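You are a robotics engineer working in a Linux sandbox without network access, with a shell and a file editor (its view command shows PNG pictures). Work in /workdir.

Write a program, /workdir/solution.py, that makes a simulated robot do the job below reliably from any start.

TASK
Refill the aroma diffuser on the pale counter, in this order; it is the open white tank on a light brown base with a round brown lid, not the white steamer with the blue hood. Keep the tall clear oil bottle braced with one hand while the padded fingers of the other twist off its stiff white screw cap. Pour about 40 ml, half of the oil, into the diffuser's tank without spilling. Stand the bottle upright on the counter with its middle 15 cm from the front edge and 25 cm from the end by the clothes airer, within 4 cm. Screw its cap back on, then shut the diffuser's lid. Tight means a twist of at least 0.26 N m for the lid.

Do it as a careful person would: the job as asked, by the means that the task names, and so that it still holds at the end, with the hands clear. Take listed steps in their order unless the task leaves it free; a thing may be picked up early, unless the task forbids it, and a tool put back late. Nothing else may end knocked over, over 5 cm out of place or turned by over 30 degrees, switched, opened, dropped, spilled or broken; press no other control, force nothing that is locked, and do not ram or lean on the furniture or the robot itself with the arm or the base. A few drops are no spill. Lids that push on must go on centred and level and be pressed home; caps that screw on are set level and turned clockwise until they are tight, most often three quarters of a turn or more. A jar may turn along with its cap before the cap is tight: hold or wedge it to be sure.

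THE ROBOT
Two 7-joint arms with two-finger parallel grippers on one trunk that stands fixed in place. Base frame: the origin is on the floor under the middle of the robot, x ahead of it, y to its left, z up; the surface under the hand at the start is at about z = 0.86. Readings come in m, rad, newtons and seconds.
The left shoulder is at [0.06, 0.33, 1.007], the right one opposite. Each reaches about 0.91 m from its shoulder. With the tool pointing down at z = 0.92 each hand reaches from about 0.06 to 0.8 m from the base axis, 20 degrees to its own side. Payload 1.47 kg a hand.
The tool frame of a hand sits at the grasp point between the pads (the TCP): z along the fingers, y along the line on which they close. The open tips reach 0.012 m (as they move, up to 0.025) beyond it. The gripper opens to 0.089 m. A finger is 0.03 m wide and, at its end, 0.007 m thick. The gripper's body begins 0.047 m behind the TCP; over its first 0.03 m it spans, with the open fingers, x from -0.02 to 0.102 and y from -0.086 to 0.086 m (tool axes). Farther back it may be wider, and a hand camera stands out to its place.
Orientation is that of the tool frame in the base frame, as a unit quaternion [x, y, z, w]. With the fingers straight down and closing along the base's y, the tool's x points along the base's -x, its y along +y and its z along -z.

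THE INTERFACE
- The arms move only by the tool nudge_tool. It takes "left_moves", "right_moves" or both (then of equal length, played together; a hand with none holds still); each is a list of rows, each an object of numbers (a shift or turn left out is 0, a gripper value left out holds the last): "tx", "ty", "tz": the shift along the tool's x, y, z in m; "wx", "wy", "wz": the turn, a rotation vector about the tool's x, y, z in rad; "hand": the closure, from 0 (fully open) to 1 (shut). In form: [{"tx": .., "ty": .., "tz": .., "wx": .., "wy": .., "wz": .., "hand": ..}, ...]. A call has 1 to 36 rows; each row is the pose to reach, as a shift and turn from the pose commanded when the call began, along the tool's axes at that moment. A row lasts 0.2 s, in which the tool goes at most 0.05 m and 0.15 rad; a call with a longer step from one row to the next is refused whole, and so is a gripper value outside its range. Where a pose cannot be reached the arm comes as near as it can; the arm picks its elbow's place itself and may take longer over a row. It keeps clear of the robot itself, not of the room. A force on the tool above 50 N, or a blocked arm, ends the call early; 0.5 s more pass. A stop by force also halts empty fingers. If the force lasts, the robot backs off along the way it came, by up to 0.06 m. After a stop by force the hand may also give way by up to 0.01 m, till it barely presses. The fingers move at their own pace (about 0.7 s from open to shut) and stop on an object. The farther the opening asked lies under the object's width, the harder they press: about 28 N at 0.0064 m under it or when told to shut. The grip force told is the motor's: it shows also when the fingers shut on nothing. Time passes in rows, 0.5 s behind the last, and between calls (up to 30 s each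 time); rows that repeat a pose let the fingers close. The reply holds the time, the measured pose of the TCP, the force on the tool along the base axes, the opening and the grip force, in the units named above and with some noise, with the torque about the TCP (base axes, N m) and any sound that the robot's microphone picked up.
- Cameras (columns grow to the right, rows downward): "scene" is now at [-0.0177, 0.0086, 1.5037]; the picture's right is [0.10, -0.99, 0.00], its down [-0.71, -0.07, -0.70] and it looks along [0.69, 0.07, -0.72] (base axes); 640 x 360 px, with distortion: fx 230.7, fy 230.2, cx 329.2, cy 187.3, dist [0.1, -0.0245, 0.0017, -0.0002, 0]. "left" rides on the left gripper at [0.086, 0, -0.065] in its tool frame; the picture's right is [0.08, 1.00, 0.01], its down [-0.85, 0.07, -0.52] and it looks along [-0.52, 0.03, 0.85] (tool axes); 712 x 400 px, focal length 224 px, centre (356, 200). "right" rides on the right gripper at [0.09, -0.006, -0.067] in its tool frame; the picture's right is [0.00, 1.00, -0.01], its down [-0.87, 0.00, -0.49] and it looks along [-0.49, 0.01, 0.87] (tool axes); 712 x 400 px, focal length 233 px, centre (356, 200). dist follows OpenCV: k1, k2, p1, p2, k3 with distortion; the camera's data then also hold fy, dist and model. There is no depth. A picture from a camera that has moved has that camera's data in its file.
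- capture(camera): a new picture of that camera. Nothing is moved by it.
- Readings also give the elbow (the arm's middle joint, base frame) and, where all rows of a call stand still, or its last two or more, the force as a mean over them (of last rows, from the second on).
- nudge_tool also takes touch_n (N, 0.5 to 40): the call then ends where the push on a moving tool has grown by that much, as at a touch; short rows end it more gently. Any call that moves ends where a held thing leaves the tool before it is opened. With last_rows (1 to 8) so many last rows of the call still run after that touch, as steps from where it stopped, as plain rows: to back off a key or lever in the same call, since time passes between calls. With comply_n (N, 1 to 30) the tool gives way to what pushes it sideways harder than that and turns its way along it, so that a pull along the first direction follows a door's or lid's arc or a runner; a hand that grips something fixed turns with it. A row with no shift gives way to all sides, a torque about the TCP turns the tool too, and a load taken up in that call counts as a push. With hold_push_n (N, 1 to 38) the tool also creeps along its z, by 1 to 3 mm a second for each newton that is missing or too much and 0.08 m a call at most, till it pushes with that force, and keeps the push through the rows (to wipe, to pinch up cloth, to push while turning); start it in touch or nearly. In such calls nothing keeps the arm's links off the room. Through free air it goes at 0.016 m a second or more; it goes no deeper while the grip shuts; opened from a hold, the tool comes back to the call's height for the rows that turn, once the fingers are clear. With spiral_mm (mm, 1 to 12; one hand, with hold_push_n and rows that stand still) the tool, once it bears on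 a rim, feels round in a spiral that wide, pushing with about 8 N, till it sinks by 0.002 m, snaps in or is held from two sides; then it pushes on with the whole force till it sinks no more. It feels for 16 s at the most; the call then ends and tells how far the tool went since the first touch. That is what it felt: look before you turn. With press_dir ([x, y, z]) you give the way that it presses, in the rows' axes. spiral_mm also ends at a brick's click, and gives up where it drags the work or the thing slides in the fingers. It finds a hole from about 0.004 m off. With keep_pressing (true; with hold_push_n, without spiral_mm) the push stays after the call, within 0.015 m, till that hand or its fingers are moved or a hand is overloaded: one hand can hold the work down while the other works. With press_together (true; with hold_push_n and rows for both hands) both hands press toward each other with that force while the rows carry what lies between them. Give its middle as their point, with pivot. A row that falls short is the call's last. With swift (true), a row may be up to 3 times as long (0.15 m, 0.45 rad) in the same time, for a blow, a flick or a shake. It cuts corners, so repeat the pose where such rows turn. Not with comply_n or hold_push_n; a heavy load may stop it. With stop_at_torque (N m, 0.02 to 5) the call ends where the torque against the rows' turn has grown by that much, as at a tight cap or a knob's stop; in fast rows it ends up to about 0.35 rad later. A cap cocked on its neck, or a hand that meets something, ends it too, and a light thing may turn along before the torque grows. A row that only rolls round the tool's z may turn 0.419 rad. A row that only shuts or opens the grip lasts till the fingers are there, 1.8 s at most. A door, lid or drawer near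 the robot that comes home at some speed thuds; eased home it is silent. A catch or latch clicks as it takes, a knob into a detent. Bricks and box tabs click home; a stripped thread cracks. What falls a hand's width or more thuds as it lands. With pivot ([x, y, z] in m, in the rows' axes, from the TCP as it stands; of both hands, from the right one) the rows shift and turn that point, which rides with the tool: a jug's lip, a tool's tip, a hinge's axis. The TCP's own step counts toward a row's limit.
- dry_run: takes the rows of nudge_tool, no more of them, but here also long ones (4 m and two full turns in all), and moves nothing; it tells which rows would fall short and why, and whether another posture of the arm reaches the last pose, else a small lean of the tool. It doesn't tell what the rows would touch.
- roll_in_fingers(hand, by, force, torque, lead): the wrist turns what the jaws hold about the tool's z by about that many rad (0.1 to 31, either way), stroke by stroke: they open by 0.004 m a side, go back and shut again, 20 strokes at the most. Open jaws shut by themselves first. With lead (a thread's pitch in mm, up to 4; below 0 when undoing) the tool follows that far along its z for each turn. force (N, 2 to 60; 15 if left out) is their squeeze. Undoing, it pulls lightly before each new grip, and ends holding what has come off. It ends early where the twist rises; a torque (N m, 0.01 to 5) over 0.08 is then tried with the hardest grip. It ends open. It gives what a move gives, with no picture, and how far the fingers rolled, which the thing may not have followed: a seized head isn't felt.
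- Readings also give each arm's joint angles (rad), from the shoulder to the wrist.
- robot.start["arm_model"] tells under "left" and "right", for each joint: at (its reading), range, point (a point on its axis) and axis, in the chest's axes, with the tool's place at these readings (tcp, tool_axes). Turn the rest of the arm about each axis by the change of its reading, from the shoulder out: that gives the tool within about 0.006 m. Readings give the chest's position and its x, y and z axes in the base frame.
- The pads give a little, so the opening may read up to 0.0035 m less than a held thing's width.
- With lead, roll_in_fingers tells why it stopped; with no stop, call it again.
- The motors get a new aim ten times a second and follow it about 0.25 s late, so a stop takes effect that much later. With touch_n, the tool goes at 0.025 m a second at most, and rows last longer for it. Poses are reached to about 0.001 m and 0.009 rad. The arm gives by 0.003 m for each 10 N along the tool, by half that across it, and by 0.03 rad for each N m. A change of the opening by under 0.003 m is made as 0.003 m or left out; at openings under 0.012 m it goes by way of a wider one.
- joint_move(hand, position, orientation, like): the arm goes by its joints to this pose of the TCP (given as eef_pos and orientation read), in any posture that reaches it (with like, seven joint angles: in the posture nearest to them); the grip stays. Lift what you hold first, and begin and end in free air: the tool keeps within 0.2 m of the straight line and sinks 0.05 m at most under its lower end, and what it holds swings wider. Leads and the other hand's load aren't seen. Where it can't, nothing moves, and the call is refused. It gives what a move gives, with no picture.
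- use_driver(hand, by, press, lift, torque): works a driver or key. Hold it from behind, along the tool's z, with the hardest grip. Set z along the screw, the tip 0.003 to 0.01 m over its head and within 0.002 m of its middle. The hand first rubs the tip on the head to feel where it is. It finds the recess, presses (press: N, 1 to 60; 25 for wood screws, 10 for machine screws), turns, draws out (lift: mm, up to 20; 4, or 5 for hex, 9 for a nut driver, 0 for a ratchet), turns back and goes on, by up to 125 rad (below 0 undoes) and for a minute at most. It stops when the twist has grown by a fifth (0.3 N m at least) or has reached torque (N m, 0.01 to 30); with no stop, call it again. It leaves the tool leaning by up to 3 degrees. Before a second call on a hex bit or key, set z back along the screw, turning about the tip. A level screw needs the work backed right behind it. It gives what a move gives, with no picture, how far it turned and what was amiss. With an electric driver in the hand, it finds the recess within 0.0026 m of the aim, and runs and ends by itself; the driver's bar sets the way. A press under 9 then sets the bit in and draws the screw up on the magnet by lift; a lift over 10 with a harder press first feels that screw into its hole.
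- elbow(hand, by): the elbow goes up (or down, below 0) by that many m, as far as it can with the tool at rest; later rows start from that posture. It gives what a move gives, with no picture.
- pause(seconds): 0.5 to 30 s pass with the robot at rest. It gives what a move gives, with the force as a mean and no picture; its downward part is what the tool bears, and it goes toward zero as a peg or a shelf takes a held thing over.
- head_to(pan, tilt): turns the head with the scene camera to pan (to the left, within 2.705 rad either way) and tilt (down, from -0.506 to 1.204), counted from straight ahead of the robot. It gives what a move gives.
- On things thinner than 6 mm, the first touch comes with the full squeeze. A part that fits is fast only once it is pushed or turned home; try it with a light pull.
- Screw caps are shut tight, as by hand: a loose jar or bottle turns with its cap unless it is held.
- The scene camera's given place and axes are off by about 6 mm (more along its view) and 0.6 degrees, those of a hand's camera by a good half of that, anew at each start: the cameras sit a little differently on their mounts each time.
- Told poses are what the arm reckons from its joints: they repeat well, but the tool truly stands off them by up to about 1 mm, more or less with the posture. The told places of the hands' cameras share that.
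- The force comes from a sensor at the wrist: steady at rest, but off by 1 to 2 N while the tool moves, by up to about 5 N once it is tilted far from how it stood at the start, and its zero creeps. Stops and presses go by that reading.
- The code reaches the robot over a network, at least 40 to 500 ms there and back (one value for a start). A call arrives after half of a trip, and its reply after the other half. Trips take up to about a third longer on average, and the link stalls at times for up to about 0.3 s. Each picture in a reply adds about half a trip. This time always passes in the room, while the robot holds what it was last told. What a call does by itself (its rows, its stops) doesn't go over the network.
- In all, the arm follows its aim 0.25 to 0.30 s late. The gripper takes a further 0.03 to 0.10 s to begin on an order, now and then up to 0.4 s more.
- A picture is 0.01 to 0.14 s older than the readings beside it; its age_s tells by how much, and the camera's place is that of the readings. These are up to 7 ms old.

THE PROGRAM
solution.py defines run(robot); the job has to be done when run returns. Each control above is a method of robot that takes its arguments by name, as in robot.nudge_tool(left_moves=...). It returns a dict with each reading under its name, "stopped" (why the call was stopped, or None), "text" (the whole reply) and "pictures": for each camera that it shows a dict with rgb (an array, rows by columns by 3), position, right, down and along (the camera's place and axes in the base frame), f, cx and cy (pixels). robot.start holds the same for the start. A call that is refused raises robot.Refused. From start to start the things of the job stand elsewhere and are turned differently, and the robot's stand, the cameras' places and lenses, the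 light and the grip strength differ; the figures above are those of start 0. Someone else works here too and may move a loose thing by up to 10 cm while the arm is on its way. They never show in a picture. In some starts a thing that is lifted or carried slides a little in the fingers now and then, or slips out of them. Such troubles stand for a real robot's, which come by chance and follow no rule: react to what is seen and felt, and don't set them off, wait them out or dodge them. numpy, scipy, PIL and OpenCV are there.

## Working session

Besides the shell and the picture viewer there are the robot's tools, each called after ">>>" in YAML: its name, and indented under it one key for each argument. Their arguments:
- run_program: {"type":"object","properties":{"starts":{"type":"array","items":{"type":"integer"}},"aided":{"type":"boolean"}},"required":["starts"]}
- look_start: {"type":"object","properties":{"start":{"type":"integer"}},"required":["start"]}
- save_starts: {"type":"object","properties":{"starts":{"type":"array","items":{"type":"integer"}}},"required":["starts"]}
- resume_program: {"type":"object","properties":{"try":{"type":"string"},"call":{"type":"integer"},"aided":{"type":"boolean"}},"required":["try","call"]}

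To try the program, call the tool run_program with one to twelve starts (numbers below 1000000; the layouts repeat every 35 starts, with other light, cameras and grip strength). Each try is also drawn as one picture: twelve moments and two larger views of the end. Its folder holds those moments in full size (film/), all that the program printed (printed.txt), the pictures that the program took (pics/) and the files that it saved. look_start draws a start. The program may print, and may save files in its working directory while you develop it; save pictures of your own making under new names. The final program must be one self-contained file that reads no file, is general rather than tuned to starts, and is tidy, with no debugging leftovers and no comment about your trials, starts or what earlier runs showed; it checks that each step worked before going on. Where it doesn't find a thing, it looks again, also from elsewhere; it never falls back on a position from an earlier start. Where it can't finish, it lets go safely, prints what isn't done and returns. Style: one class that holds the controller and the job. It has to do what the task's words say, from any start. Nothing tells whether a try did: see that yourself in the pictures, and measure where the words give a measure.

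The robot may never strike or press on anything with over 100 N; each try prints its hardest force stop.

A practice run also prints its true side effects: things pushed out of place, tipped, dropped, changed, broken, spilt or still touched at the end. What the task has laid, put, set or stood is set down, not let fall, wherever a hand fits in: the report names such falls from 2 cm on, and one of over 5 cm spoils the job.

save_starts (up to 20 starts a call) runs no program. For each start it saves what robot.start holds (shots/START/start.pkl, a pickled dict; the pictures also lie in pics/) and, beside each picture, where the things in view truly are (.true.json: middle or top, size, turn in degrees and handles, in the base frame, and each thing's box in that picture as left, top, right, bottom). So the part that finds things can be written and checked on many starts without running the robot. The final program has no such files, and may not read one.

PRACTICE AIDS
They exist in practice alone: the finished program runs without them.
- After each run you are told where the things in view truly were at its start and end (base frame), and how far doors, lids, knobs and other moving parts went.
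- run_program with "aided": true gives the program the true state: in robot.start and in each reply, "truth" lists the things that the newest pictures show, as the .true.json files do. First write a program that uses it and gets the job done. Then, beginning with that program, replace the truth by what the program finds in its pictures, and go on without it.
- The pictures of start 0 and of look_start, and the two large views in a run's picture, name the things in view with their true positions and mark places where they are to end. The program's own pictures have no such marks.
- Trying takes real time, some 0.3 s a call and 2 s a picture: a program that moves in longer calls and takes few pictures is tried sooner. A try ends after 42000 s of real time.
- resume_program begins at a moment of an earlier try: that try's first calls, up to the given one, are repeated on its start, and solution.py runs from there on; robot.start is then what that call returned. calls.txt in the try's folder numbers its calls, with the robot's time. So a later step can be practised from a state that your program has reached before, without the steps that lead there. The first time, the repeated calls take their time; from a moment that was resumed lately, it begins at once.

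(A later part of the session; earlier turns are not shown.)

>>> run_program:
  starts: [34,12,13,16,22,33]
  aided: true

```text
start 34: the program ran to its end; ended at 207 s after 103 calls; force stops 0; side effects: none; picture: runs/012_start34/film.png
truly, at the start (base frame, m): diffuser oil bottle middle [0.483, -0.016, 0.972], turned -63.0 degrees; aroma diffuser middle [0.783, 0.047, 0.923], turned 112.0 degrees; grooming counter middle [0.514, -1.023, 0.848], turned 88.0 degrees; aroma diffuser hood middle [0.705, 0.016, 1.036], turned to 95.0 degrees (shut 0.0, open 95.0); lid middle [0.483, -0.016, 1.068], turned 21.0 degrees; face steamer hood middle [0.603, -0.246, 1.036], turned to -0.0 degrees (shut 0.0, open 95.0); face steamer switch middle [0.534, -0.251, 0.891], slid to 0.0 (shut 0.0, open 0.014); nail polish bottle middle [0.319, -0.367, 0.901], turned -81.0 degrees; face steamer middle [0.603, -0.246, 0.923], turned -92.0 degrees
truly, at the end (base frame, m): diffuser oil bottle middle [0.399, 0.129, 0.972], turned -81.0 degrees; aroma diffuser middle [0.783, 0.047, 0.923], turned 112.0 degrees; grooming counter middle [0.514, -1.023, 0.848], turned 88.0 degrees; aroma diffuser hood middle [0.705, 0.016, 1.036], turned to 95.0 degrees (shut 0.0, open 95.0); face steamer hood middle [0.603, -0.246, 1.036], turned to -0.0 degrees (shut 0.0, open 95.0); comb middle [0.533, 0.194, 0.867], turned 111.0 degrees; face steamer switch middle [0.534, -0.251, 0.891], slid to 0.0 (shut 0.0, open 0.014); nail polish bottle middle [0.319, -0.367, 0.901], turned -81.0 degrees; lid middle [0.429, 0.007, 0.88], turned 53.0 degrees; white hand cream pump bottle pump middle [0.743, 0.237, 1.033], slid to -0.0 (shut 0.0, open 0.014); face steamer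 middle [0.603, -0.246, 0.923], turned -92.0 degrees; nail tip holder middle [0.429, -0.452, 0.874], turned -108.0 degrees; nail tip holder middle [0.354, -0.467, 0.874], turned -84.0 degrees; hand cream pump bottle middle [0.747, 0.233, 0.936], turned -138.0 degrees; nail lamp timer button middle [0.531, -0.573, 0.955], slid to -0.0 (shut 0.0, open 0.003); nail lamp middle [0.572, -0.525, 0.909], turned -92.0 degrees
truly, parts that move: aroma diffuser hood turns from 0 (shut) to 95 (open) degrees: 95 at the start, 95 to 95 on the way, 95 at the end; face steamer hood turns from 0 (shut) to 95 (open) degrees: -0 at the start, -0 to -0 on the way, -0 at the end; face steamer switch slides from 0 (shut) to 14 (open) mm: 0 at the start, 0 to 0 on the way, 0 at the end; nail lamp timer button slides from 0 (shut) to 3 (open) mm: -0 at the start, -0 to -0 on the way, -0 at the end; white hand cream pump bottle pump slides from 0 (shut) to 14 (open) mm: -0 at the start, -0 to -0 on the way, -0 at the end
Not done: screw the cap on, shut the lid, check the bottle's place. Reason: the right hand has no room to move
calls 103 t 206.5

start 12: the program ran to its end; ended at 37 s after 19 calls; force stops 0; side effects: none; picture: runs/012_start12/film.png
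truly, at the start (base frame, m): diffuser oil bottle middle [0.492, 0.078, 0.97], turned 138.0 degrees; aroma diffuser middle [0.642, 0.178, 0.921], turned -73.0 degrees; grooming counter middle [0.674, -0.958, 0.846], turned 97.0 degrees; aroma diffuser hood middle [0.718, 0.201, 1.036], turned to 90.1 degrees (shut 0.0, open 95.0); lid middle [0.492, 0.078, 1.065], turned 138.0 degrees; comb middle [0.423, 0.269, 0.866], turned -163.0 degrees; aroma diffuser switch middle [0.578, 0.15, 0.889], slid to 0.0 (shut 0.0, open 0.014); white hand cream pump bottle pump middle [0.69, 0.325, 1.031], slid to -0.0 (shut 0.0, open 0.014); face steamer hood middle [0.639, -0.176, 1.034], turned to -0.0 degrees (shut 0.0, open 95.0)
truly, at the end (base frame, m): diffuser oil bottle middle [0.491, 0.078, 0.97], turned 103.0 degrees; aroma diffuser middle [0.642, 0.178, 0.921], turned -73.0 degrees; grooming counter middle [0.674, -0.958, 0.846], turned 97.0 degrees; aroma diffuser hood middle [0.718, 0.201, 1.036], turned to 90.1 degrees (shut 0.0, open 95.0); lid middle [0.491, 0.078, 1.065], turned 103.0 degrees; comb middle [0.423, 0.269, 0.866], turned -163.0 degrees; aroma diffuser switch middle [0.578, 0.15, 0.889], slid to 0.0 (shut 0.0, open 0.014); face steamer hood middle [0.639, -0.176, 1.034], turned to -0.0 degrees (shut 0.0, open 95.0); white hand cream pump bottle pump middle [0.69, 0.325, 1.031], slid to -0.0 (shut 0.0, open 0.014); hand cream pump bottle middle [0.695, 0.32, 0.934], turned -134.0 degrees; face steamer switch middle [0.572, -0.192, 0.889], slid to 0.0 (shut 0.0, open 0.014); face steamer middle [0.64, -0.176, 0.921], turned -83.0 degrees; aroma diffuser cord middle [0.807, 0.164, 0.901]
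truly, parts that move: aroma diffuser hood turns from 0 (shut) to 95 (open) degrees: 90.1 at the start, 90.1 to 90.1 on the way, 90.1 at the end; aroma diffuser switch slides from 0 (shut) to 14 (open) mm: 0 at the start, 0 to 0 on the way, 0 at the end; white hand cream pump bottle pump slides from 0 (shut) to 14 (open) mm: -0 at the start, -0 to -0 on the way, -0 at the end; face steamer hood turns from 0 (shut) to 95 (open) degrees: -0 at the start, -0 to -0 on the way, -0 at the end; face steamer switch slides from 0 (shut) to 14 (open) mm: 0 at the start, 0 to 0 on the way, 0 at the end; nail lamp timer button slides from 0 (shut) to 3 (open) mm: -0 at the start, -0 to -0 on the way, -0 at the end
The right hand could not be taken clear: the right hand has no room to move
Not done: brace the bottle, unscrew the cap, pour the oil, stand the bottle, screw the cap on, shut the lid, check the bottle's place. Reason: the right hand has no room to move
calls 19 t 36.4

start 13: the program ran to its end; ended at 52 s after 58 calls; force stops 0; side effects: none; picture: runs/012_start13/film.png
truly, at the start (base frame, m): diffuser oil bottle middle [0.428, -0.159, 0.959], turned 54.0 degrees; aroma diffuser middle [0.612, -0.034, 0.91], turned -88.0 degrees; grooming counter middle [0.4, -1.105, 0.835], turned 84.0 degrees; aroma diffuser hood middle [0.692, -0.031, 1.024], turned to 91.4 degrees (shut 0.0, open 95.0); lid middle [0.428, -0.159, 1.054], turned 54.0 degrees; face steamer hood middle [0.537, -0.335, 1.023], turned to -0.0 degrees (shut 0.0, open 95.0); comb middle [0.412, 0.186, 0.854], turned -156.0 degrees; face steamer switch middle [0.468, -0.336, 0.878], slid to 0.0 (shut 0.0, open 0.014); aroma diffuser switch middle [0.544, -0.044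, 0.878], slid to 0.0 (shut 0.0, open 0.014); face steamer middle [0.538, -0.335, 0.91], turned -96.0 degrees; day cream pump bottle middle [0.682, 0.039, 1.455], turned -111.0 degrees; nail polish bottle middle [0.258, -0.433, 0.888], turned -67.0 degrees
truly, at the end (base frame, m): diffuser oil bottle middle [0.428, -0.159, 0.959], turned 54.0 degrees; aroma diffuser middle [0.612, -0.034, 0.91], turned -88.0 degrees; grooming counter middle [0.4, -1.105, 0.835], turned 84.0 degrees; aroma diffuser hood middle [0.692, -0.031, 1.024], turned to 91.4 degrees (shut 0.0, open 95.0); lid middle [0.428, -0.159, 1.054], turned 54.0 degrees; face steamer hood middle [0.537, -0.335, 1.023], turned to -0.0 degrees (shut 0.0, open 95.0); comb middle [0.412, 0.186, 0.854], turned -156.0 degrees; nail polish bottle middle [0.258, -0.433, 0.888], turned -67.0 degrees; face steamer switch middle [0.468, -0.336, 0.878], slid to 0.0 (shut 0.0, open 0.014); white hand cream pump bottle pump middle [0.709, 0.141, 1.02], slid to -0.0 (shut 0.0, open 0.014); aroma diffuser switch middle [0.544, -0.044, 0.878], slid to 0.0 (shut 0.0, open 0.014); nail tip holder middle [0.334, -0.489, 0.861], turned -94.0 degrees; face steamer middle [0.538, -0.335, 0.91], turned -96.0 degrees; nail tip holder middle [0.276, -0.54, 0.861], turned -88.0 degrees; hand cream pump bottle middle [0.713, 0.136, 0.923], turned -141.0 degrees; nail lamp middle [0.49, -0.612, 0.896], turned -96.0 degrees
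truly, parts that move: aroma diffuser hood turns from 0 (shut) to 95 (open) degrees: 91.4 at the start, 91.4 to 91.4 on the way, 91.4 at the end; face steamer hood turns from 0 (shut) to 95 (open) degrees: -0 at the start, -0 to -0 on the way, -0 at the end; face steamer switch slides from 0 (shut) to 14 (open) mm: 0 at the start, 0 to 0 on the way, 0 at the end; aroma diffuser switch slides from 0 (shut) to 14 (open) mm: 0 at the start, 0 to 0 on the way, 0 at the end; nail lamp timer button slides from 0 (shut) to 3 (open) mm: -0 at the start, -0 to -0 on the way, -0 at the end; white hand cream pump bottle pump slides from 0 (shut) to 14 (open) mm: -0 at the start, -0 to -0 on the way, -0 at the end
Not done: brace the bottle, unscrew the cap, pour the oil, stand the bottle, screw the cap on, shut the lid, check the bottle's place. Reason: the bottle was not found standing
calls 58 t 51.7

start 16: the program ran to its end; ended at 204 s after 103 calls; force stops 0; side effects: none; picture: runs/012_start16/film.png
truly, at the start (base frame, m): diffuser oil bottle middle [0.464, -0.046, 0.964], turned 158.0 degrees; aroma diffuser middle [0.661, 0.019, 0.915], turned -79.0 degrees; grooming counter middle [0.498, -1.082, 0.84], turned 89.0 degrees; aroma diffuser hood middle [0.741, 0.035, 1.029], turned to 92.9 degrees (shut 0.0, open 95.0); lid middle [0.464, -0.046, 1.059], turned 158.0 degrees; face steamer hood middle [0.568, -0.303, 1.028], turned to -0.0 degrees (shut 0.0, open 95.0); comb middle [0.44, 0.21, 0.86], turned 130.0 degrees
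truly, at the end (base frame, m): diffuser oil bottle middle [0.353, 0.066, 0.964], turned -179.0 degrees; aroma diffuser middle [0.661, 0.019, 0.915], turned -79.0 degrees; grooming counter middle [0.498, -1.082, 0.84], turned 89.0 degrees; aroma diffuser hood middle [0.741, 0.035, 1.029], turned to 92.9 degrees (shut 0.0, open 95.0); face steamer hood middle [0.568, -0.303, 1.028], turned to -0.0 degrees (shut 0.0, open 95.0); comb middle [0.44, 0.21, 0.86], turned 130.0 degrees; nail polish bottle middle [0.294, -0.412, 0.894], turned -87.0 degrees; face steamer switch middle [0.499, -0.31, 0.884], slid to 0.0 (shut 0.0, open 0.014); white hand cream pump bottle pump middle [0.683, 0.186, 1.025], slid to -0.0 (shut 0.0, open 0.014); face steamer middle [0.569, -0.303, 0.915], turned -91.0 degrees; lid middle [0.424, -0.076, 0.873], turned -77.0 degrees; nail tip holder middle [0.401, -0.509, 0.867], turned -110.0 degrees; aroma diffuser switch middle [0.595, -0.002, 0.884], slid to 0.0 (shut 0.0, open 0.014); hand cream pump bottle middle [0.689, 0.185, 0.929], turned -94.0 degrees; nail tip holder middle [0.326, -0.53, 0.867], turned -83.0 degrees; nail lamp middle [0.545, -0.583, 0.902], turned -91.0 degrees
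truly, parts that move: aroma diffuser hood turns from 0 (shut) to 95 (open) degrees: 92.9 at the start, 92.9 to 92.9 on the way, 92.9 at the end; face steamer hood turns from 0 (shut) to 95 (open) degrees: -0 at the start, -0 to -0 on the way, -0 at the end; face steamer switch slides from 0 (shut) to 14 (open) mm: 0 at the start, 0 to 0 on the way, 0 at the end; nail lamp timer button slides from 0 (shut) to 3 (open) mm: -0 at the start, -0 to -0 on the way, -0 at the end; white hand cream pump bottle pump slides from 0 (shut) to 14 (open) mm: -0 at the start, -0 to -0 on the way, -0 at the end; aroma diffuser switch slides from 0 (shut) to 14 (open) mm: 0 at the start, 0 to 0 on the way, 0 at the end
Not done: screw the cap on, shut the lid, check the bottle's place. Reason: the right hand has no room to move
calls 103 t 204.0

start 22: the program ran to its end; ended at 172 s after 89 calls; force stops 0; side effects: none; picture: runs/012_start22/film.png
truly, at the start (base frame, m): diffuser oil bottle middle [0.436, 0.026, 0.974], turned 0.0 degrees; aroma diffuser middle [0.624, -0.01, 0.925], turned -63.0 degrees; grooming counter middle [0.497, -1.017, 0.85], turned 90.0 degrees; aroma diffuser hood middle [0.698, 0.028, 1.038], turned to 95.0 degrees (shut 0.0, open 95.0); lid middle [0.436, 0.026, 1.069], turned 55.0 degrees; face steamer hood middle [0.554, -0.237, 1.038], turned to -0.0 degrees (shut 0.0, open 95.0); white hand cream pump bottle pump middle [0.659, 0.24, 1.035], slid to -0.0 (shut 0.0, open 0.014); comb middle [0.452, 0.264, 0.869], turned -159.0 degrees; face steamer switch middle [0.486, -0.245, 0.893], slid to 0.0 (shut 0.0, open 0.014); nail polish bottle middle [0.293, -0.35, 0.903], turned -142.0 degrees; aroma diffuser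 switch middle [0.566, -0.048, 0.893], slid to 0.0 (shut 0.0, open 0.014)
truly, at the end (base frame, m): diffuser oil bottle middle [0.333, 0.133, 0.974], turned 6.0 degrees; aroma diffuser middle [0.624, -0.01, 0.925], turned -63.0 degrees; grooming counter middle [0.497, -1.017, 0.85], turned 90.0 degrees; aroma diffuser hood middle [0.698, 0.028, 1.038], turned to 95.0 degrees (shut 0.0, open 95.0); face steamer hood middle [0.554, -0.237, 1.038], turned to -0.0 degrees (shut 0.0, open 95.0); comb middle [0.452, 0.264, 0.869], turned -159.0 degrees; nail polish bottle middle [0.293, -0.35, 0.903], turned -142.0 degrees; face steamer switch middle [0.486, -0.245, 0.893], slid to 0.0 (shut 0.0, open 0.014); white hand cream pump bottle pump middle [0.659, 0.24, 1.035], slid to -0.0 (shut 0.0, open 0.014); face steamer middle [0.555, -0.237, 0.925], turned -90.0 degrees; lid middle [0.381, -0.072, 0.882], turned 133.0 degrees; hand cream pump bottle middle [0.665, 0.242, 0.938], turned -70.0 degrees; nail tip holder middle [0.315, -0.468, 0.876], turned -82.0 degrees; nail tip holder middle [0.376, -0.523, 0.876], turned -101.0 degrees; nail lamp timer button middle [0.496, -0.567, 0.957], slid to -0.0 (shut 0.0, open 0.003); aroma diffuser switch middle [0.566, -0.048, 0.893], slid to 0.0 (shut 0.0, open 0.014)
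truly, parts that move: aroma diffuser hood turns from 0 (shut) to 95 (open) degrees: 95 at the start, 95 to 95 on the way, 95 at the end; face steamer hood turns from 0 (shut) to 95 (open) degrees: -0 at the start, -0 to -0 on the way, -0 at the end; white hand cream pump bottle pump slides from 0 (shut) to 14 (open) mm: -0 at the start, -0 to -0 on the way, -0 at the end; face steamer switch slides from 0 (shut) to 14 (open) mm: 0 at the start, 0 to 0 on the way, 0 at the end; aroma diffuser switch slides from 0 (shut) to 14 (open) mm: 0 at the start, 0 to 0 on the way, 0 at the end; nail lamp timer button slides from 0 (shut) to 3 (open) mm: -0 at the start, -0 to -0 on the way, -0 at the end
Not done: screw the cap on, shut the lid, check the bottle's place. Reason: the right hand has no room to move
calls 89 t 171.7

start 33: the program ran to its end; ended at 266 s after 108 calls; force stops 0; side effects: none; picture: runs/012_start33/film.png
truly, at the start (base frame, m): diffuser oil bottle middle [0.475, -0.099, 0.965], turned -166.0 degrees; aroma diffuser middle [0.631, 0.002, 0.917], turned 129.0 degrees; grooming counter middle [0.53, -1.061, 0.841], turned 90.0 degrees; aroma diffuser hood middle [0.57, -0.048, 1.032], turned to 92.5 degrees (shut 0.0, open 95.0); lid middle [0.475, -0.099, 1.061], turned -82.0 degrees; comb middle [0.441, 0.219, 0.86], turned -153.0 degrees; white hand cream pump bottle pump middle [0.7, 0.2, 1.026], slid to -0.0 (shut 0.0, open 0.014); face steamer hood middle [0.592, -0.282, 1.029], turned to -0.0 degrees (shut 0.0, open 95.0); hand cream pump bottle middle [0.705, 0.203, 0.929], turned -66.0 degrees
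truly, at the end (base frame, m): diffuser oil bottle middle [0.378, 0.082, 0.965], turned -179.0 degrees; aroma diffuser middle [0.632, 0.002, 0.918], turned 129.0 degrees; grooming counter middle [0.53, -1.061, 0.841], turned 90.0 degrees; aroma diffuser hood middle [0.634, 0.004, 0.999], turned to -0.0 degrees (shut 0.0, open 95.0); lid middle [0.378, 0.082, 1.06], turned 177.0 degrees; face steamer hood middle [0.592, -0.282, 1.029], turned to -0.0 degrees (shut 0.0, open 95.0); comb middle [0.441, 0.219, 0.86], turned -153.0 degrees; nail polish bottle middle [0.332, -0.401, 0.894], turned -95.0 degrees; face steamer switch middle [0.523, -0.289, 0.884], slid to 0.0 (shut 0.0, open 0.014); white hand cream pump bottle pump middle [0.7, 0.2, 1.026], slid to -0.0 (shut 0.0, open 0.014); face steamer middle [0.592, -0.282, 0.916], turned -90.0 degrees; nail tip holder middle [0.44, -0.475, 0.867], turned -126.0 degrees; hand cream pump bottle middle [0.705, 0.203, 0.929], turned -66.0 degrees; nail tip holder middle [0.351, -0.511, 0.867], turned -82.0 degrees; aroma diffuser switch middle [0.679, 0.051, 0.884], slid to 0.0 (shut 0.0, open 0.014); nail lamp middle [0.571, -0.561, 0.902], turned -90.0 degrees
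truly, parts that move: aroma diffuser hood turns from 0 (shut) to 95 (open) degrees: 92.5 at the start, -0 to 92.5 on the way, -0 at the end; white hand cream pump bottle pump slides from 0 (shut) to 14 (open) mm: -0 at the start, -0 to -0 on the way, -0 at the end; face steamer hood turns from 0 (shut) to 95 (open) degrees: -0 at the start, -0 to -0 on the way, -0 at the end; face steamer switch slides from 0 (shut) to 14 (open) mm: 0 at the start, 0 to 0 on the way, 0 at the end; nail lamp timer button slides from 0 (shut) to 3 (open) mm: -0 at the start, -0 to -0 on the way, -0 at the end; aroma diffuser switch slides from 0 (shut) to 14 (open) mm: 0 at the start, 0 to 0 on the way, 0 at the end
Done; about 40 ml of oil are left in the bottle.
calls 108 t 261.1
```

```bash
cd /workdir; wc -l src/*.py; ls dev runs
```

```text
   74 src/00_head.py
   20 src/05_init.py
   74 src/10_geom.py
   90 src/20_views.py
  123 src/30_room.py
   74 src/35_bottle.py
   59 src/37_cap.py
   62 src/40_arm.py
  116 src/45_motion.py
  180 src/50_take.py
  135 src/55_cap.py
   26 src/58_oil.py
  132 src/60_pour.py
   65 src/70_lid.py
   50 src/80_job.py
 1280 total
dev:
base.py
build.sh
e1.py
e2.py
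e3.py
e4.py
ed.py
harness.py
k1.py
k2.py
k3.py
k4.py
kin.py
lay.py
lg.sh
mall.sh
mk.sh
mock.py
modes.py
mont.py
old_spot.txt
rj.py
sol.py
summ.py
summ2.py
t1.py
t10.py
t11.py
t12.py
t13.py
t14.py
t15.py
t16.py
t2.py
t3.py
t4.py
t5.py
t6.py
t7.py
t8.py
t9.py
x1.py
x2.py
x3.py

runs:
003_start0
004_start0
005_start0
006_start2
006_start6
007_start0
007_start2
008_start1
008_start11
008_start14
008_start18
008_start3
008_start4
008_start5
008_start7
008_start8
008_start9
009_start11
009_start2
009_start30
009_start9
010_start41
010_start45
010_start54
010_start55
010_start61
010_start63
011_start18
011_start27
011_start34
011_start7
012_start12
012_start13
012_start16
012_start22
012_start33
012_start34
```

```bash
cd /workdir; cat src/00_head.py src/05_init.py src/10_geom.py src/20_views.py src/30_room.py
```

```text
"""Refill the aroma diffuser: uncap the oil, pour half of it, stand and cap the bottle, shut the lid.

The left hand holds the bottle from the side and pours; the right hand works the cap from above.
Things are found by fitting their shapes to the pictures. Lengths are in m, angles in degrees
unless they go to the robot, and volumes in ml. A pose is a pair (position, rotation matrix).
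"""
import cv2
import numpy as np
from scipy.ndimage import gaussian_filter
from scipy.optimize import least_squares, minimize
from scipy.spatial.transform import Rotation, Slerp

UP = np.array([0.0, 0.0, 1.0])
HANDS = ("left", "right")
CAMERAS = ("scene", *HANDS)
ROW_TIME = 0.2

# Edges of a finger, measured from its pad in tool axes: both ends and the way out of the finger.
FINGER_EDGES = (((0.011, 0, 0.0115), (-0.011, 0, 0.0115), (0, -1, 0)),
                ((-0.014, 0, 0.009), (-0.014, 0, -0.016), (0, -1, 0)),
                ((0.014, 0.0015, 0.0115), (0.014, 0.0055, 0.0115), (0, 0, 1)),
                ((0.014, 0.0077, 0.01), (0.014, 0.0077, 0.001), (0, 1, 0)))

# Balls (x, y, z, radius) that hold a gripper with its camera, and its open fingers.
HAND_BALLS = np.array([(0, 0.022, -0.075, 0.031), (0, -0.022, -0.075, 0.031), (0, 0, -0.125, 0.044), (0, 0, -0.19, 0.042),
                       (0, 0, -0.25, 0.046), (0.05, 0, -0.095, 0.018), (0.09, 0, -0.078, 0.024)])
OPEN_HAND_BALLS = np.vstack([HAND_BALLS] + [[(0, 0.046 * s, 0, 0.016), (0, 0.055 * s, -0.028, 0.018),
                                             (0, 0.064 * s, -0.055, 0.022)] for s in (-1, 1)])
SHUT_TIP = 0.025
ARM_SPAN = 0.66
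TRUNK_RADIUS = 0.06

# The furniture, measured from the counter's front left corner.
COUNTER_HEIGHT = 0.86
COUNTER_THICKNESS = 0.035
WALL_DEPTH = 0.59
SHELF = (0.42, 0.37, 0.51)
AIRER_GAP = 0.28
GOAL = (0.15, 0.25)
CAP_SPOT = (0.16, 0.41)
POSTS = {"left": (0.17, 0.15, 0.25, 10), "right": (0.17, 0.64, 0.31, 22)}
USUAL_AZIMUTH = {"left": -85.0, "right": 70.0}

# The bottle, measured from the middle of its foot.
BODY_HALF = 0.0374
BODY_SQUARENESS = 3.15
INNER_HALF, INNER_FLOOR = 0.0357, 0.003
RING_HEIGHT = 0.1085
BAND_HEIGHT = 0.0245
GRASP_HEIGHT = 0.065
BOTTLE_BALLS = np.array([(0, 0, z, radius) for z, radius in ((0.025, 0.045), (0.065, 0.044), (0.105, 0.044),
                                                             (0.145, 0.03), (0.175, 0.021), (0.2, 0.02))])
MOUTH_HEIGHT = 0.213
CAP_TOP = 0.216
CAP_RADIUS = 0.0185
CAP_GRIP_HEIGHT = 0.208
CAP_LENGTH = 0.03
CAP_LEAD, CAP_TORQUE = 3, 0.42

# The pour: the tilts to carry the bottle at and just short of the flow, and what it keeps at steeper ones.
DOSE = 40.0
CARRY_TILT, POUR_START = 72.0, 92.0
EMPTY_TILT, KEPT_PER_DEGREE = 110.7, 6.6

# The diffuser, measured from the middle of its foot, and its lid, measured from the hinge.
RIM_HEIGHT = 0.115
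HINGE = np.array([0.056, 0.0, 0.116])
LID_PROFILE = ((0.0, 0.054), (0.022, 0.054), (0.082, 0.007))
TAB_ROOT, TAB_PUSH, TAB_END, TAB_BACK = 0.109, 0.118, 0.128, 0.007


class DiffuserRefill:
    """The controller and the job."""

    def __init__(self, robot):
        self.robot = robot
        self.reading = robot.start
        self.random = np.random.default_rng(0)
        self.mounts = {hand: self.chain(self.inverse(self.camera_pose(robot.start["pictures"][hand])), self.pose(hand))
                       for hand in HANDS}
        self.camera_shift = {hand: np.zeros(3) for hand in HANDS}
        self.corner = self.counter_axes = self.diffuser = self.held = None
        self.neighbours = []
        self.neck_offset = np.zeros(3)
        self.cap_state, self.cap_turn = "tight", 0.0
        self.oil, self.oil_to_keep = 2 * DOSE, None
        self.ring = self.outline(BODY_HALF, RING_HEIGHT, BODY_SQUARENESS, 56)
        self.label_lines = np.vstack([self.ring, self.outline(BODY_HALF, BAND_HEIGHT, BODY_SQUARENESS, 24)])
        self.diffuser_shape = (
            np.vstack([self.outline(half, z, 14.0, 16) for half, z in ((0.0645, 0.006), (0.0645, 0.038), (0.058, 0.046))]),
            np.vstack([self.outline(half, z, 4.0, 16) for half, z in ((0.05, 0.047), (0.05, RIM_HEIGHT))]),
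            np.vstack([self.outline(radius, z, count=16) for z, radius in LID_PROFILE]) - [HINGE[0], 0, 0],
            self.grid([-TAB_END, -0.1], [-0.014, 0.014], [0.002, TAB_BACK]))

    # ------------------------------------------------------------------ geometry

    @staticmethod
    def unit(v):
        v = np.asarray(v, float)
        return v / np.maximum(np.linalg.norm(v, axis=-1, keepdims=True), 1e-9)

    @staticmethod
    def heading(azimuth, dip=0.0):
        """Unit vector at this azimuth that dips below the level by this much."""
        a, d = np.broadcast_arrays(np.radians(azimuth), np.radians(dip))
        return np.stack([np.cos(a) * np.cos(d), np.sin(a) * np.cos(d), -np.sin(d)], -1)

    @staticmethod
    def azimuth(v):
        return np.degrees(np.arctan2(v[..., 1], v[..., 0]))

    @staticmethod
    def wrap(angle, period=360.0):
        return (angle + period / 2) % period - period / 2

    @staticmethod
    def turn(axis, angle=1.0):
        """Rotation matrices about axes whose length scales the angle."""
        v = np.asarray(axis, float) * np.radians(angle)[..., None]
        return Rotation.from_rotvec(v.reshape(-1, 3)).as_matrix().reshape(v.shape + (3,))

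    @classmethod
    def frame(cls, z, x):
        """Axes with z as given and x as near to the given x as can be."""
        z = cls.unit(z)
        x = cls.unit(x - z * np.sum(x * z, -1, keepdims=True))
        return np.stack(np.broadcast_arrays(x, np.cross(z, x), z), -1)

    @staticmethod
    def place(pose, points):
        """Points given in the axes of a pose, in the frame that the pose is given in."""
        return pose[0] + np.asarray(points, float) @ pose[1].T

    @staticmethod
    def chain(outer, inner):
        return outer[0] + (outer[1] @ inner[0][..., None])[..., 0], outer[1] @ inner[1]

    @staticmethod
    def inverse(pose):
        return -pose[0] @ pose[1], pose[1].T

    @classmethod
    def outline(cls, half, height, squareness=2.0, count=24):
        """Points round a level circle or rounded square."""
        rays = cls.heading(np.arange(count) * 360.0 / count)
        reach = np.sum(np.abs(rays) ** squareness, -1, keepdims=True) ** (1 / squareness)
        return half * rays / reach + height * UP

    @staticmethod
    def grid(*axes):
        return np.stack(np.meshgrid(*axes, indexing="ij"), -1).reshape(-1, len(axes))

    def search(self, score, start, spread, rounds=12, count=150):
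        """Maximise a score that takes many parameter rows at once; gives the best row and its score."""
        best = np.array(start, float)
        mean, cov = best, np.diag(np.square(spread))
        for _ in range(rounds):
            rows = np.vstack([best, mean, self.random.multivariate_normal(mean, cov, count)])
            values = score(rows)
            elite = rows[np.argsort(-values)[:count // 8]]
            cov = 0.25 * cov + 0.6 * (elite - mean).T @ (elite - mean) / len(elite)
            best, mean = elite[0], elite.mean(0)
        return best, values.max()

    def pose(self, hand):
        return (np.array(self.reading[hand + "_eef_pos"]),
                Rotation.from_quat(self.reading[hand + "_orientation"]).as_matrix())

    # ------------------------------------------------------------------ pictures

    @staticmethod
    def camera_pose(picture):
        return np.array(picture["position"]), np.stack([picture["right"], picture["down"], picture["along"]], -1)

    def make_view(self, camera, picture):
        """A picture with maps that hardly depend on the light: warm (red over blue) and pink."""
        view = dict(picture, camera=camera)
        if camera in HANDS:
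            view["tool"] = self.chain(self.camera_pose(picture), self.mounts[camera])
            view["position"] = picture["position"] + view["tool"][1] @ self.camera_shift[camera]
        rgb = cv2.GaussianBlur(picture["rgb"].astype(np.float32), (0, 0), 0.7)
        red, green, blue = cv2.split(np.log(rgb + 15))
        view["light"] = (red + green + blue) / 3
        view["lit"] = (rgb.max(2) > 45).astype(np.float32)
        usable = view["lit"] * (rgb.max(2) < 250)
        pale = (usable > 0) & (view["light"] > np.median(view["light"]))
        for name, tint in (("warm", red - blue), ("pink", (red + blue) / 2 - green)):
            view["raw_" + name] = tint
            view[name] = (tint - (np.median(tint[pale]) if pale.any() else 0)) * usable
        return view

    def look(self, camera):
        return self.make_view(camera, self.robot.capture(camera=camera)["pictures"][camera])

    @staticmethod
    def project(view, points):
        """Pixel indices of points; those behind the camera land far outside the picture."""
        rays = points - view["position"]
        depth = np.maximum(rays @ view["along"], 1e-3)
        x, y = rays @ view["right"] / depth, rays @ view["down"] / depth
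        if "dist" in view:
            k1, k2, p1, p2, k3 = view["dist"]
            rr = np.minimum(x * x + y * y, 3.0)
            gain = 1 + rr * (k1 + rr * (k2 + rr * k3))
            x, y = (x * gain + 2 * p1 * x * y + p2 * (rr + 2 * x * x),
                    y * gain + 2 * p2 * x * y + p1 * (rr + 2 * y * y))
        return np.stack([view["cx"] + view["f"] * x, view["cy"] + view.get("fy", view["f"]) * y], -1) - 0.5

    @staticmethod
    def sample(image, pixels):
        """Values of a map at pixel places, NaN outside it."""
        rows, columns = image.shape
        inside = np.all((pixels >= 0) & (pixels < [columns - 1, rows - 1]), -1)
        x, y = np.moveaxis(np.where(inside[..., None], pixels, 0), -1, 0)
        i, j = y.astype(int), x.astype(int)
        upper = image[i, j] + (x - j) * (image[i, j + 1] - image[i, j])
        lower = image[i + 1, j] + (x - j) * (image[i + 1, j + 1] - image[i + 1, j])
        return np.where(inside, upper + (y - i) * (lower - upper), np.nan)

    def calibrate_camera(self, view):
        """Correct a hand camera's given place until it sees the edges of its dark fingers where they are."""
        hand = view["camera"]
        half = self.reading[hand + "_grip_width"] / 2
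        sides = np.array([[1, 1, 1], [1, -1, 1]])[:, None]
        points = (np.vstack([np.linspace(a, b, 8) for a, b, _ in FINGER_EDGES]) + [0, half, 0]) * sides
        outward = np.repeat([way for _, _, way in FINGER_EDGES], 8, 0) * sides

        def contrast(shifts, gap):
            outer, inner = (self.sample(view["light"], self.project(
                view, self.place(view["tool"], points + side * outward - shifts[:, None, None]))) for side in (gap, -gap))
            return np.nan_to_num(np.tanh(outer - inner)).mean((1, 2))

        shifts = self.grid(*[np.arange(-0.012, 0.013, 0.003)] * 3)
        shift = shifts[contrast(shifts, 0.003).argmax()]
        for gap in (0.002, 0.0007):
            shift, _ = self.search(lambda rows: contrast(rows, gap), shift, [gap] * 3, 6, 64)
        quality = contrast(shift[None], 0.0015)[0]
        if quality > 0.4:
            self.camera_shift[hand] = self.camera_shift[hand] + shift
            view["position"] = view["position"] + view["tool"][1] @ shift
        return quality

    def read(self, view, name, points):
        return np.nan_to_num(self.sample(view[name], self.project(view, points)))

    def facing(self, view, places, offsets):
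        """Points at offsets (toward the camera, across, up) from each place."""
        toward = self.unit((view["position"] - places) * [1, 1, 0])
        axes = np.stack(np.broadcast_arrays(toward, np.cross(UP, toward), UP), -2)
        return places[:, None] + np.asarray(offsets, float) @ axes

    def spot_contrast(self, view, name, places, radius, limit):
        """How far a ball at each place stands out in a map from what is seen round it."""
        axes = self.frame(places - view["position"], np.array([0.0, 0.1, 1.0])).transpose(0, 2, 1)
        inner, outer = (np.clip(self.read(view, name, places[:, None] + self.outline(r, 0, count=10) @ axes) / limit,
                                -0.3, 1).mean(1) for r in (0.5 * radius, 1.9 * radius))
        return inner - 0.7 * outer

    # ------------------------------------------------------------------ finding the counter and its things

    def on_counter(self, depth, along, height=0.0):
        """The point this far behind the front edge, from the left end and above the top."""
        return self.corner + np.stack(np.broadcast_arrays(depth, -along, height), -1) @ self.counter_axes.T

    def counter_places(self, height=0.0, step=0.01):
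        depth, along = self.grid(np.arange(0.06, 0.6, step), np.arange(0.05, 0.8, step)).T
        return self.on_counter(depth, along, height)

    def fit_counter(self, views, height):
        """Fit the front edge and the left end, where the pale top meets the dark below it."""
        def contrasts(rows, gap):
            corner = np.c_[rows[:, :2], np.full(len(rows), height)]
            back, along = self.heading(rows[:, 2]), self.heading(rows[:, 2] - 90)
            sums = []
            for run, inward, length in ((along, back, 0.8), (back, along, 0.3), (-along, back, 0.12)):
                steps = []
                for view in views:
                    sees_side = np.sum((view["position"] - corner) * inward, -1, keepdims=True) < 0
                    edge = ((corner - COUNTER_THICKNESS * sees_side * UP)[:, None]
                            + np.linspace(0.01, length, 20)[:, None] * run[:, None])
                    inner, outer = (self.sample(view["light"], self.project(view, edge + side * inward[:, None]))
                                    for side in (gap, -gap))
                    steps.append(np.nan_to_num(np.tanh((inner - outer) / 0.6)).mean(1))
                sums.append(np.mean(steps, 0))
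            return np.array([sums[0], sums[1] - 0.7 * np.maximum(sums[2], 0)])

        rows = self.grid(np.arange(0.06, 0.44, 0.025), np.arange(0.15, 0.55, 0.025), np.arange(-15, 16, 3.0))
        best = rows[contrasts(rows, 0.025).sum(0).argmax()]
        for gap in (0.012, 0.004):
            best, _ = self.search(lambda r: contrasts(r, gap).sum(0), best, [gap, gap, 100 * gap], 6, 80)
        self.corner, self.counter_axes = np.array([best[0], best[1], height]), self.turn(UP, best[2])
        return contrasts(best[None], 0.008).min()

    def find_neighbours(self, views):
        """The tall things near the job as (place, radius, height): the blue hood and the pink pump."""
        found = []
        for name, limit, level, size, radius, height in (("warm", -0.22, 0.185, 0.05, 0.085, 0.24),
                                                         ("pink", 0.25, 0.14, 0.016, 0.035, 0.18)):
            def score(places):
                return np.mean([self.spot_contrast(view, name, places, size, limit) for view in views], 0)

            places = self.counter_places(level, 0.008)
            place, contrast = self.search(score, places[score(places).argmax()], [0.01] * 3, 6, 96)
            if contrast > 0.15:
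                found.append((place, radius, height))
        return found

    def diffuser_poses(self, state):
        """Poses of the diffuser's foot and its lid; the state is (x, y, z, yaw, lid angle, two tilts)."""
        body = state[:3], self.turn([state[5], state[6], 0]) @ self.turn(UP, state[3])
        return body, self.chain(body, (HINGE, self.turn([0, 1, 0], state[4])))

    def with_lid(self, angle):
        return np.r_[self.diffuser[:4], angle, self.diffuser[5:]]

    def diffuser_parts(self, state):
        """Corner points of base, tank, lid and tab."""
        body, lid = self.diffuser_poses(state)
        return [self.place(pose, part) for pose, part in zip((body, body, lid, lid), self.diffuser_shape)]

    def spot_diffuser(self, views):
        """Rough state of the open diffuser: a white tank on a brown base, beside a raised brown lid."""
        places, lid = self.counter_places(), self.counter_places(0.17)
        parts = ((1.0, [(0.066, y, 0.025) for y in (-0.035, -0.012, 0.012, 0.035)]
                  + [(0.02, y, 0.035) for y in (-0.064, 0.064)]),
                 (-0.6, [(0.05, y, z) for y in (-0.03, 0, 0.03) for z in (0.07, 0.1)]),
                 (-0.6, [(0.105, y, 0) for y in (-0.04, 0, 0.04)] + [(0.02, y, 0.02) for y in (-0.105, 0.105)]))
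        body = np.mean([sum(weight * np.clip(self.read(view, "warm", self.facing(view, places, offsets)) / 0.25,
                                             -0.3, 1).mean(1) for weight, offsets in parts) for view in views], 0)
        raised = np.mean([self.spot_contrast(view, "warm", lid, 0.045, 0.25) for view in views], 0)
        bodies, lids = np.argsort(-body)[:150], np.argsort(-raised)[:300]
        apart = places[lids] - places[bodies, None]
        total = body[bodies, None] + raised[lids] - ((np.linalg.norm(apart, axis=-1) - 0.082) / 0.04) ** 2
        i, j = np.unravel_index(total.argmax(), total.shape)
        return np.array([*places[bodies[i]], self.azimuth(apart[i, j]), 90, 0, 0])

    def fit_diffuser(self, views, state, rounds=2):
        """Refine the diffuser's state by matching its drawn shape to the warm maps; gives it and the match."""
        patches = []
        for view in views:
            pixels = self.project(view, np.vstack(self.diffuser_parts(state)))
            pad = 0.15 * np.ptp(pixels, axis=0).max()
            limit = view["warm"].shape[::-1]
            low, high = (np.clip(p, 0, limit).astype(int) for p in (pixels.min(0) - pad, pixels.max(0) + pad))
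            if np.min(high - low) < 20:
                continue
            size = np.round((high - low) * 170 / np.max(high - low)).astype(int)
            warm, lit = (cv2.resize(view[name][low[1]:high[1], low[0]:high[0]], tuple(size.tolist()))
                         for name in ("warm", "lit"))
            warm = np.clip(warm, -0.12, 0.35)
            warm = (warm - np.sum(warm * lit) / (lit.sum() + 1)) * lit
            weight = 0.3 if view["camera"] == "scene" else 1.0
            patches.append((view, low, size / (high - low), warm / (np.linalg.norm(warm) + 1e-6), lit, weight))

        def match(trial):
            parts, total = self.diffuser_parts(trial), 0.0
            ends = np.cumsum([len(part) for part in parts])[:-1]
            for view, low, zoom, warm, lit, weight in patches:
                pixels = (self.project(view, np.vstack(parts)) - low + 0.5) * zoom - 0.5
                drawn = np.zeros_like(warm)
                for corners, tint in zip(np.split(np.clip(pixels * 16, -3e4, 3e4).astype(np.int32), ends),
                                         (1.0, -0.3, 1.0, 1.0)):
                    cv2.fillConvexPoly(drawn, cv2.convexHull(corners), tint, shift=4)
                drawn *= lit
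                power = np.vdot(drawn, drawn) - drawn.sum() ** 2 / (lit.sum() + 1)
                total += weight * np.vdot(drawn, warm) / np.sqrt(power + 1)
            return total / (sum(patch[-1] for patch in patches) + 1e-9)

        def cost(steps):
            trial = state + steps * scale
            return (-match(trial) + 0.0004 * np.sum(trial[5:] ** 2) + 20 * (trial[2] - self.corner[2]) ** 2
                    + 0.002 * (trial[4] - np.clip(trial[4], 0, 95)) ** 2)

        scale = np.array([0.01, 0.01, 0.006, 12, 10, 2, 2])
        for _ in range(rounds):
            simplex = np.vstack([np.zeros(7), -np.eye(7)])
            fit = minimize(cost, simplex[0], method="Nelder-Mead",
                           options=dict(initial_simplex=simplex, maxfev=220, xatol=0.03, fatol=1e-4))
            state, scale = state + fit.x * scale, -0.6 * scale
        return state, match(state)
```

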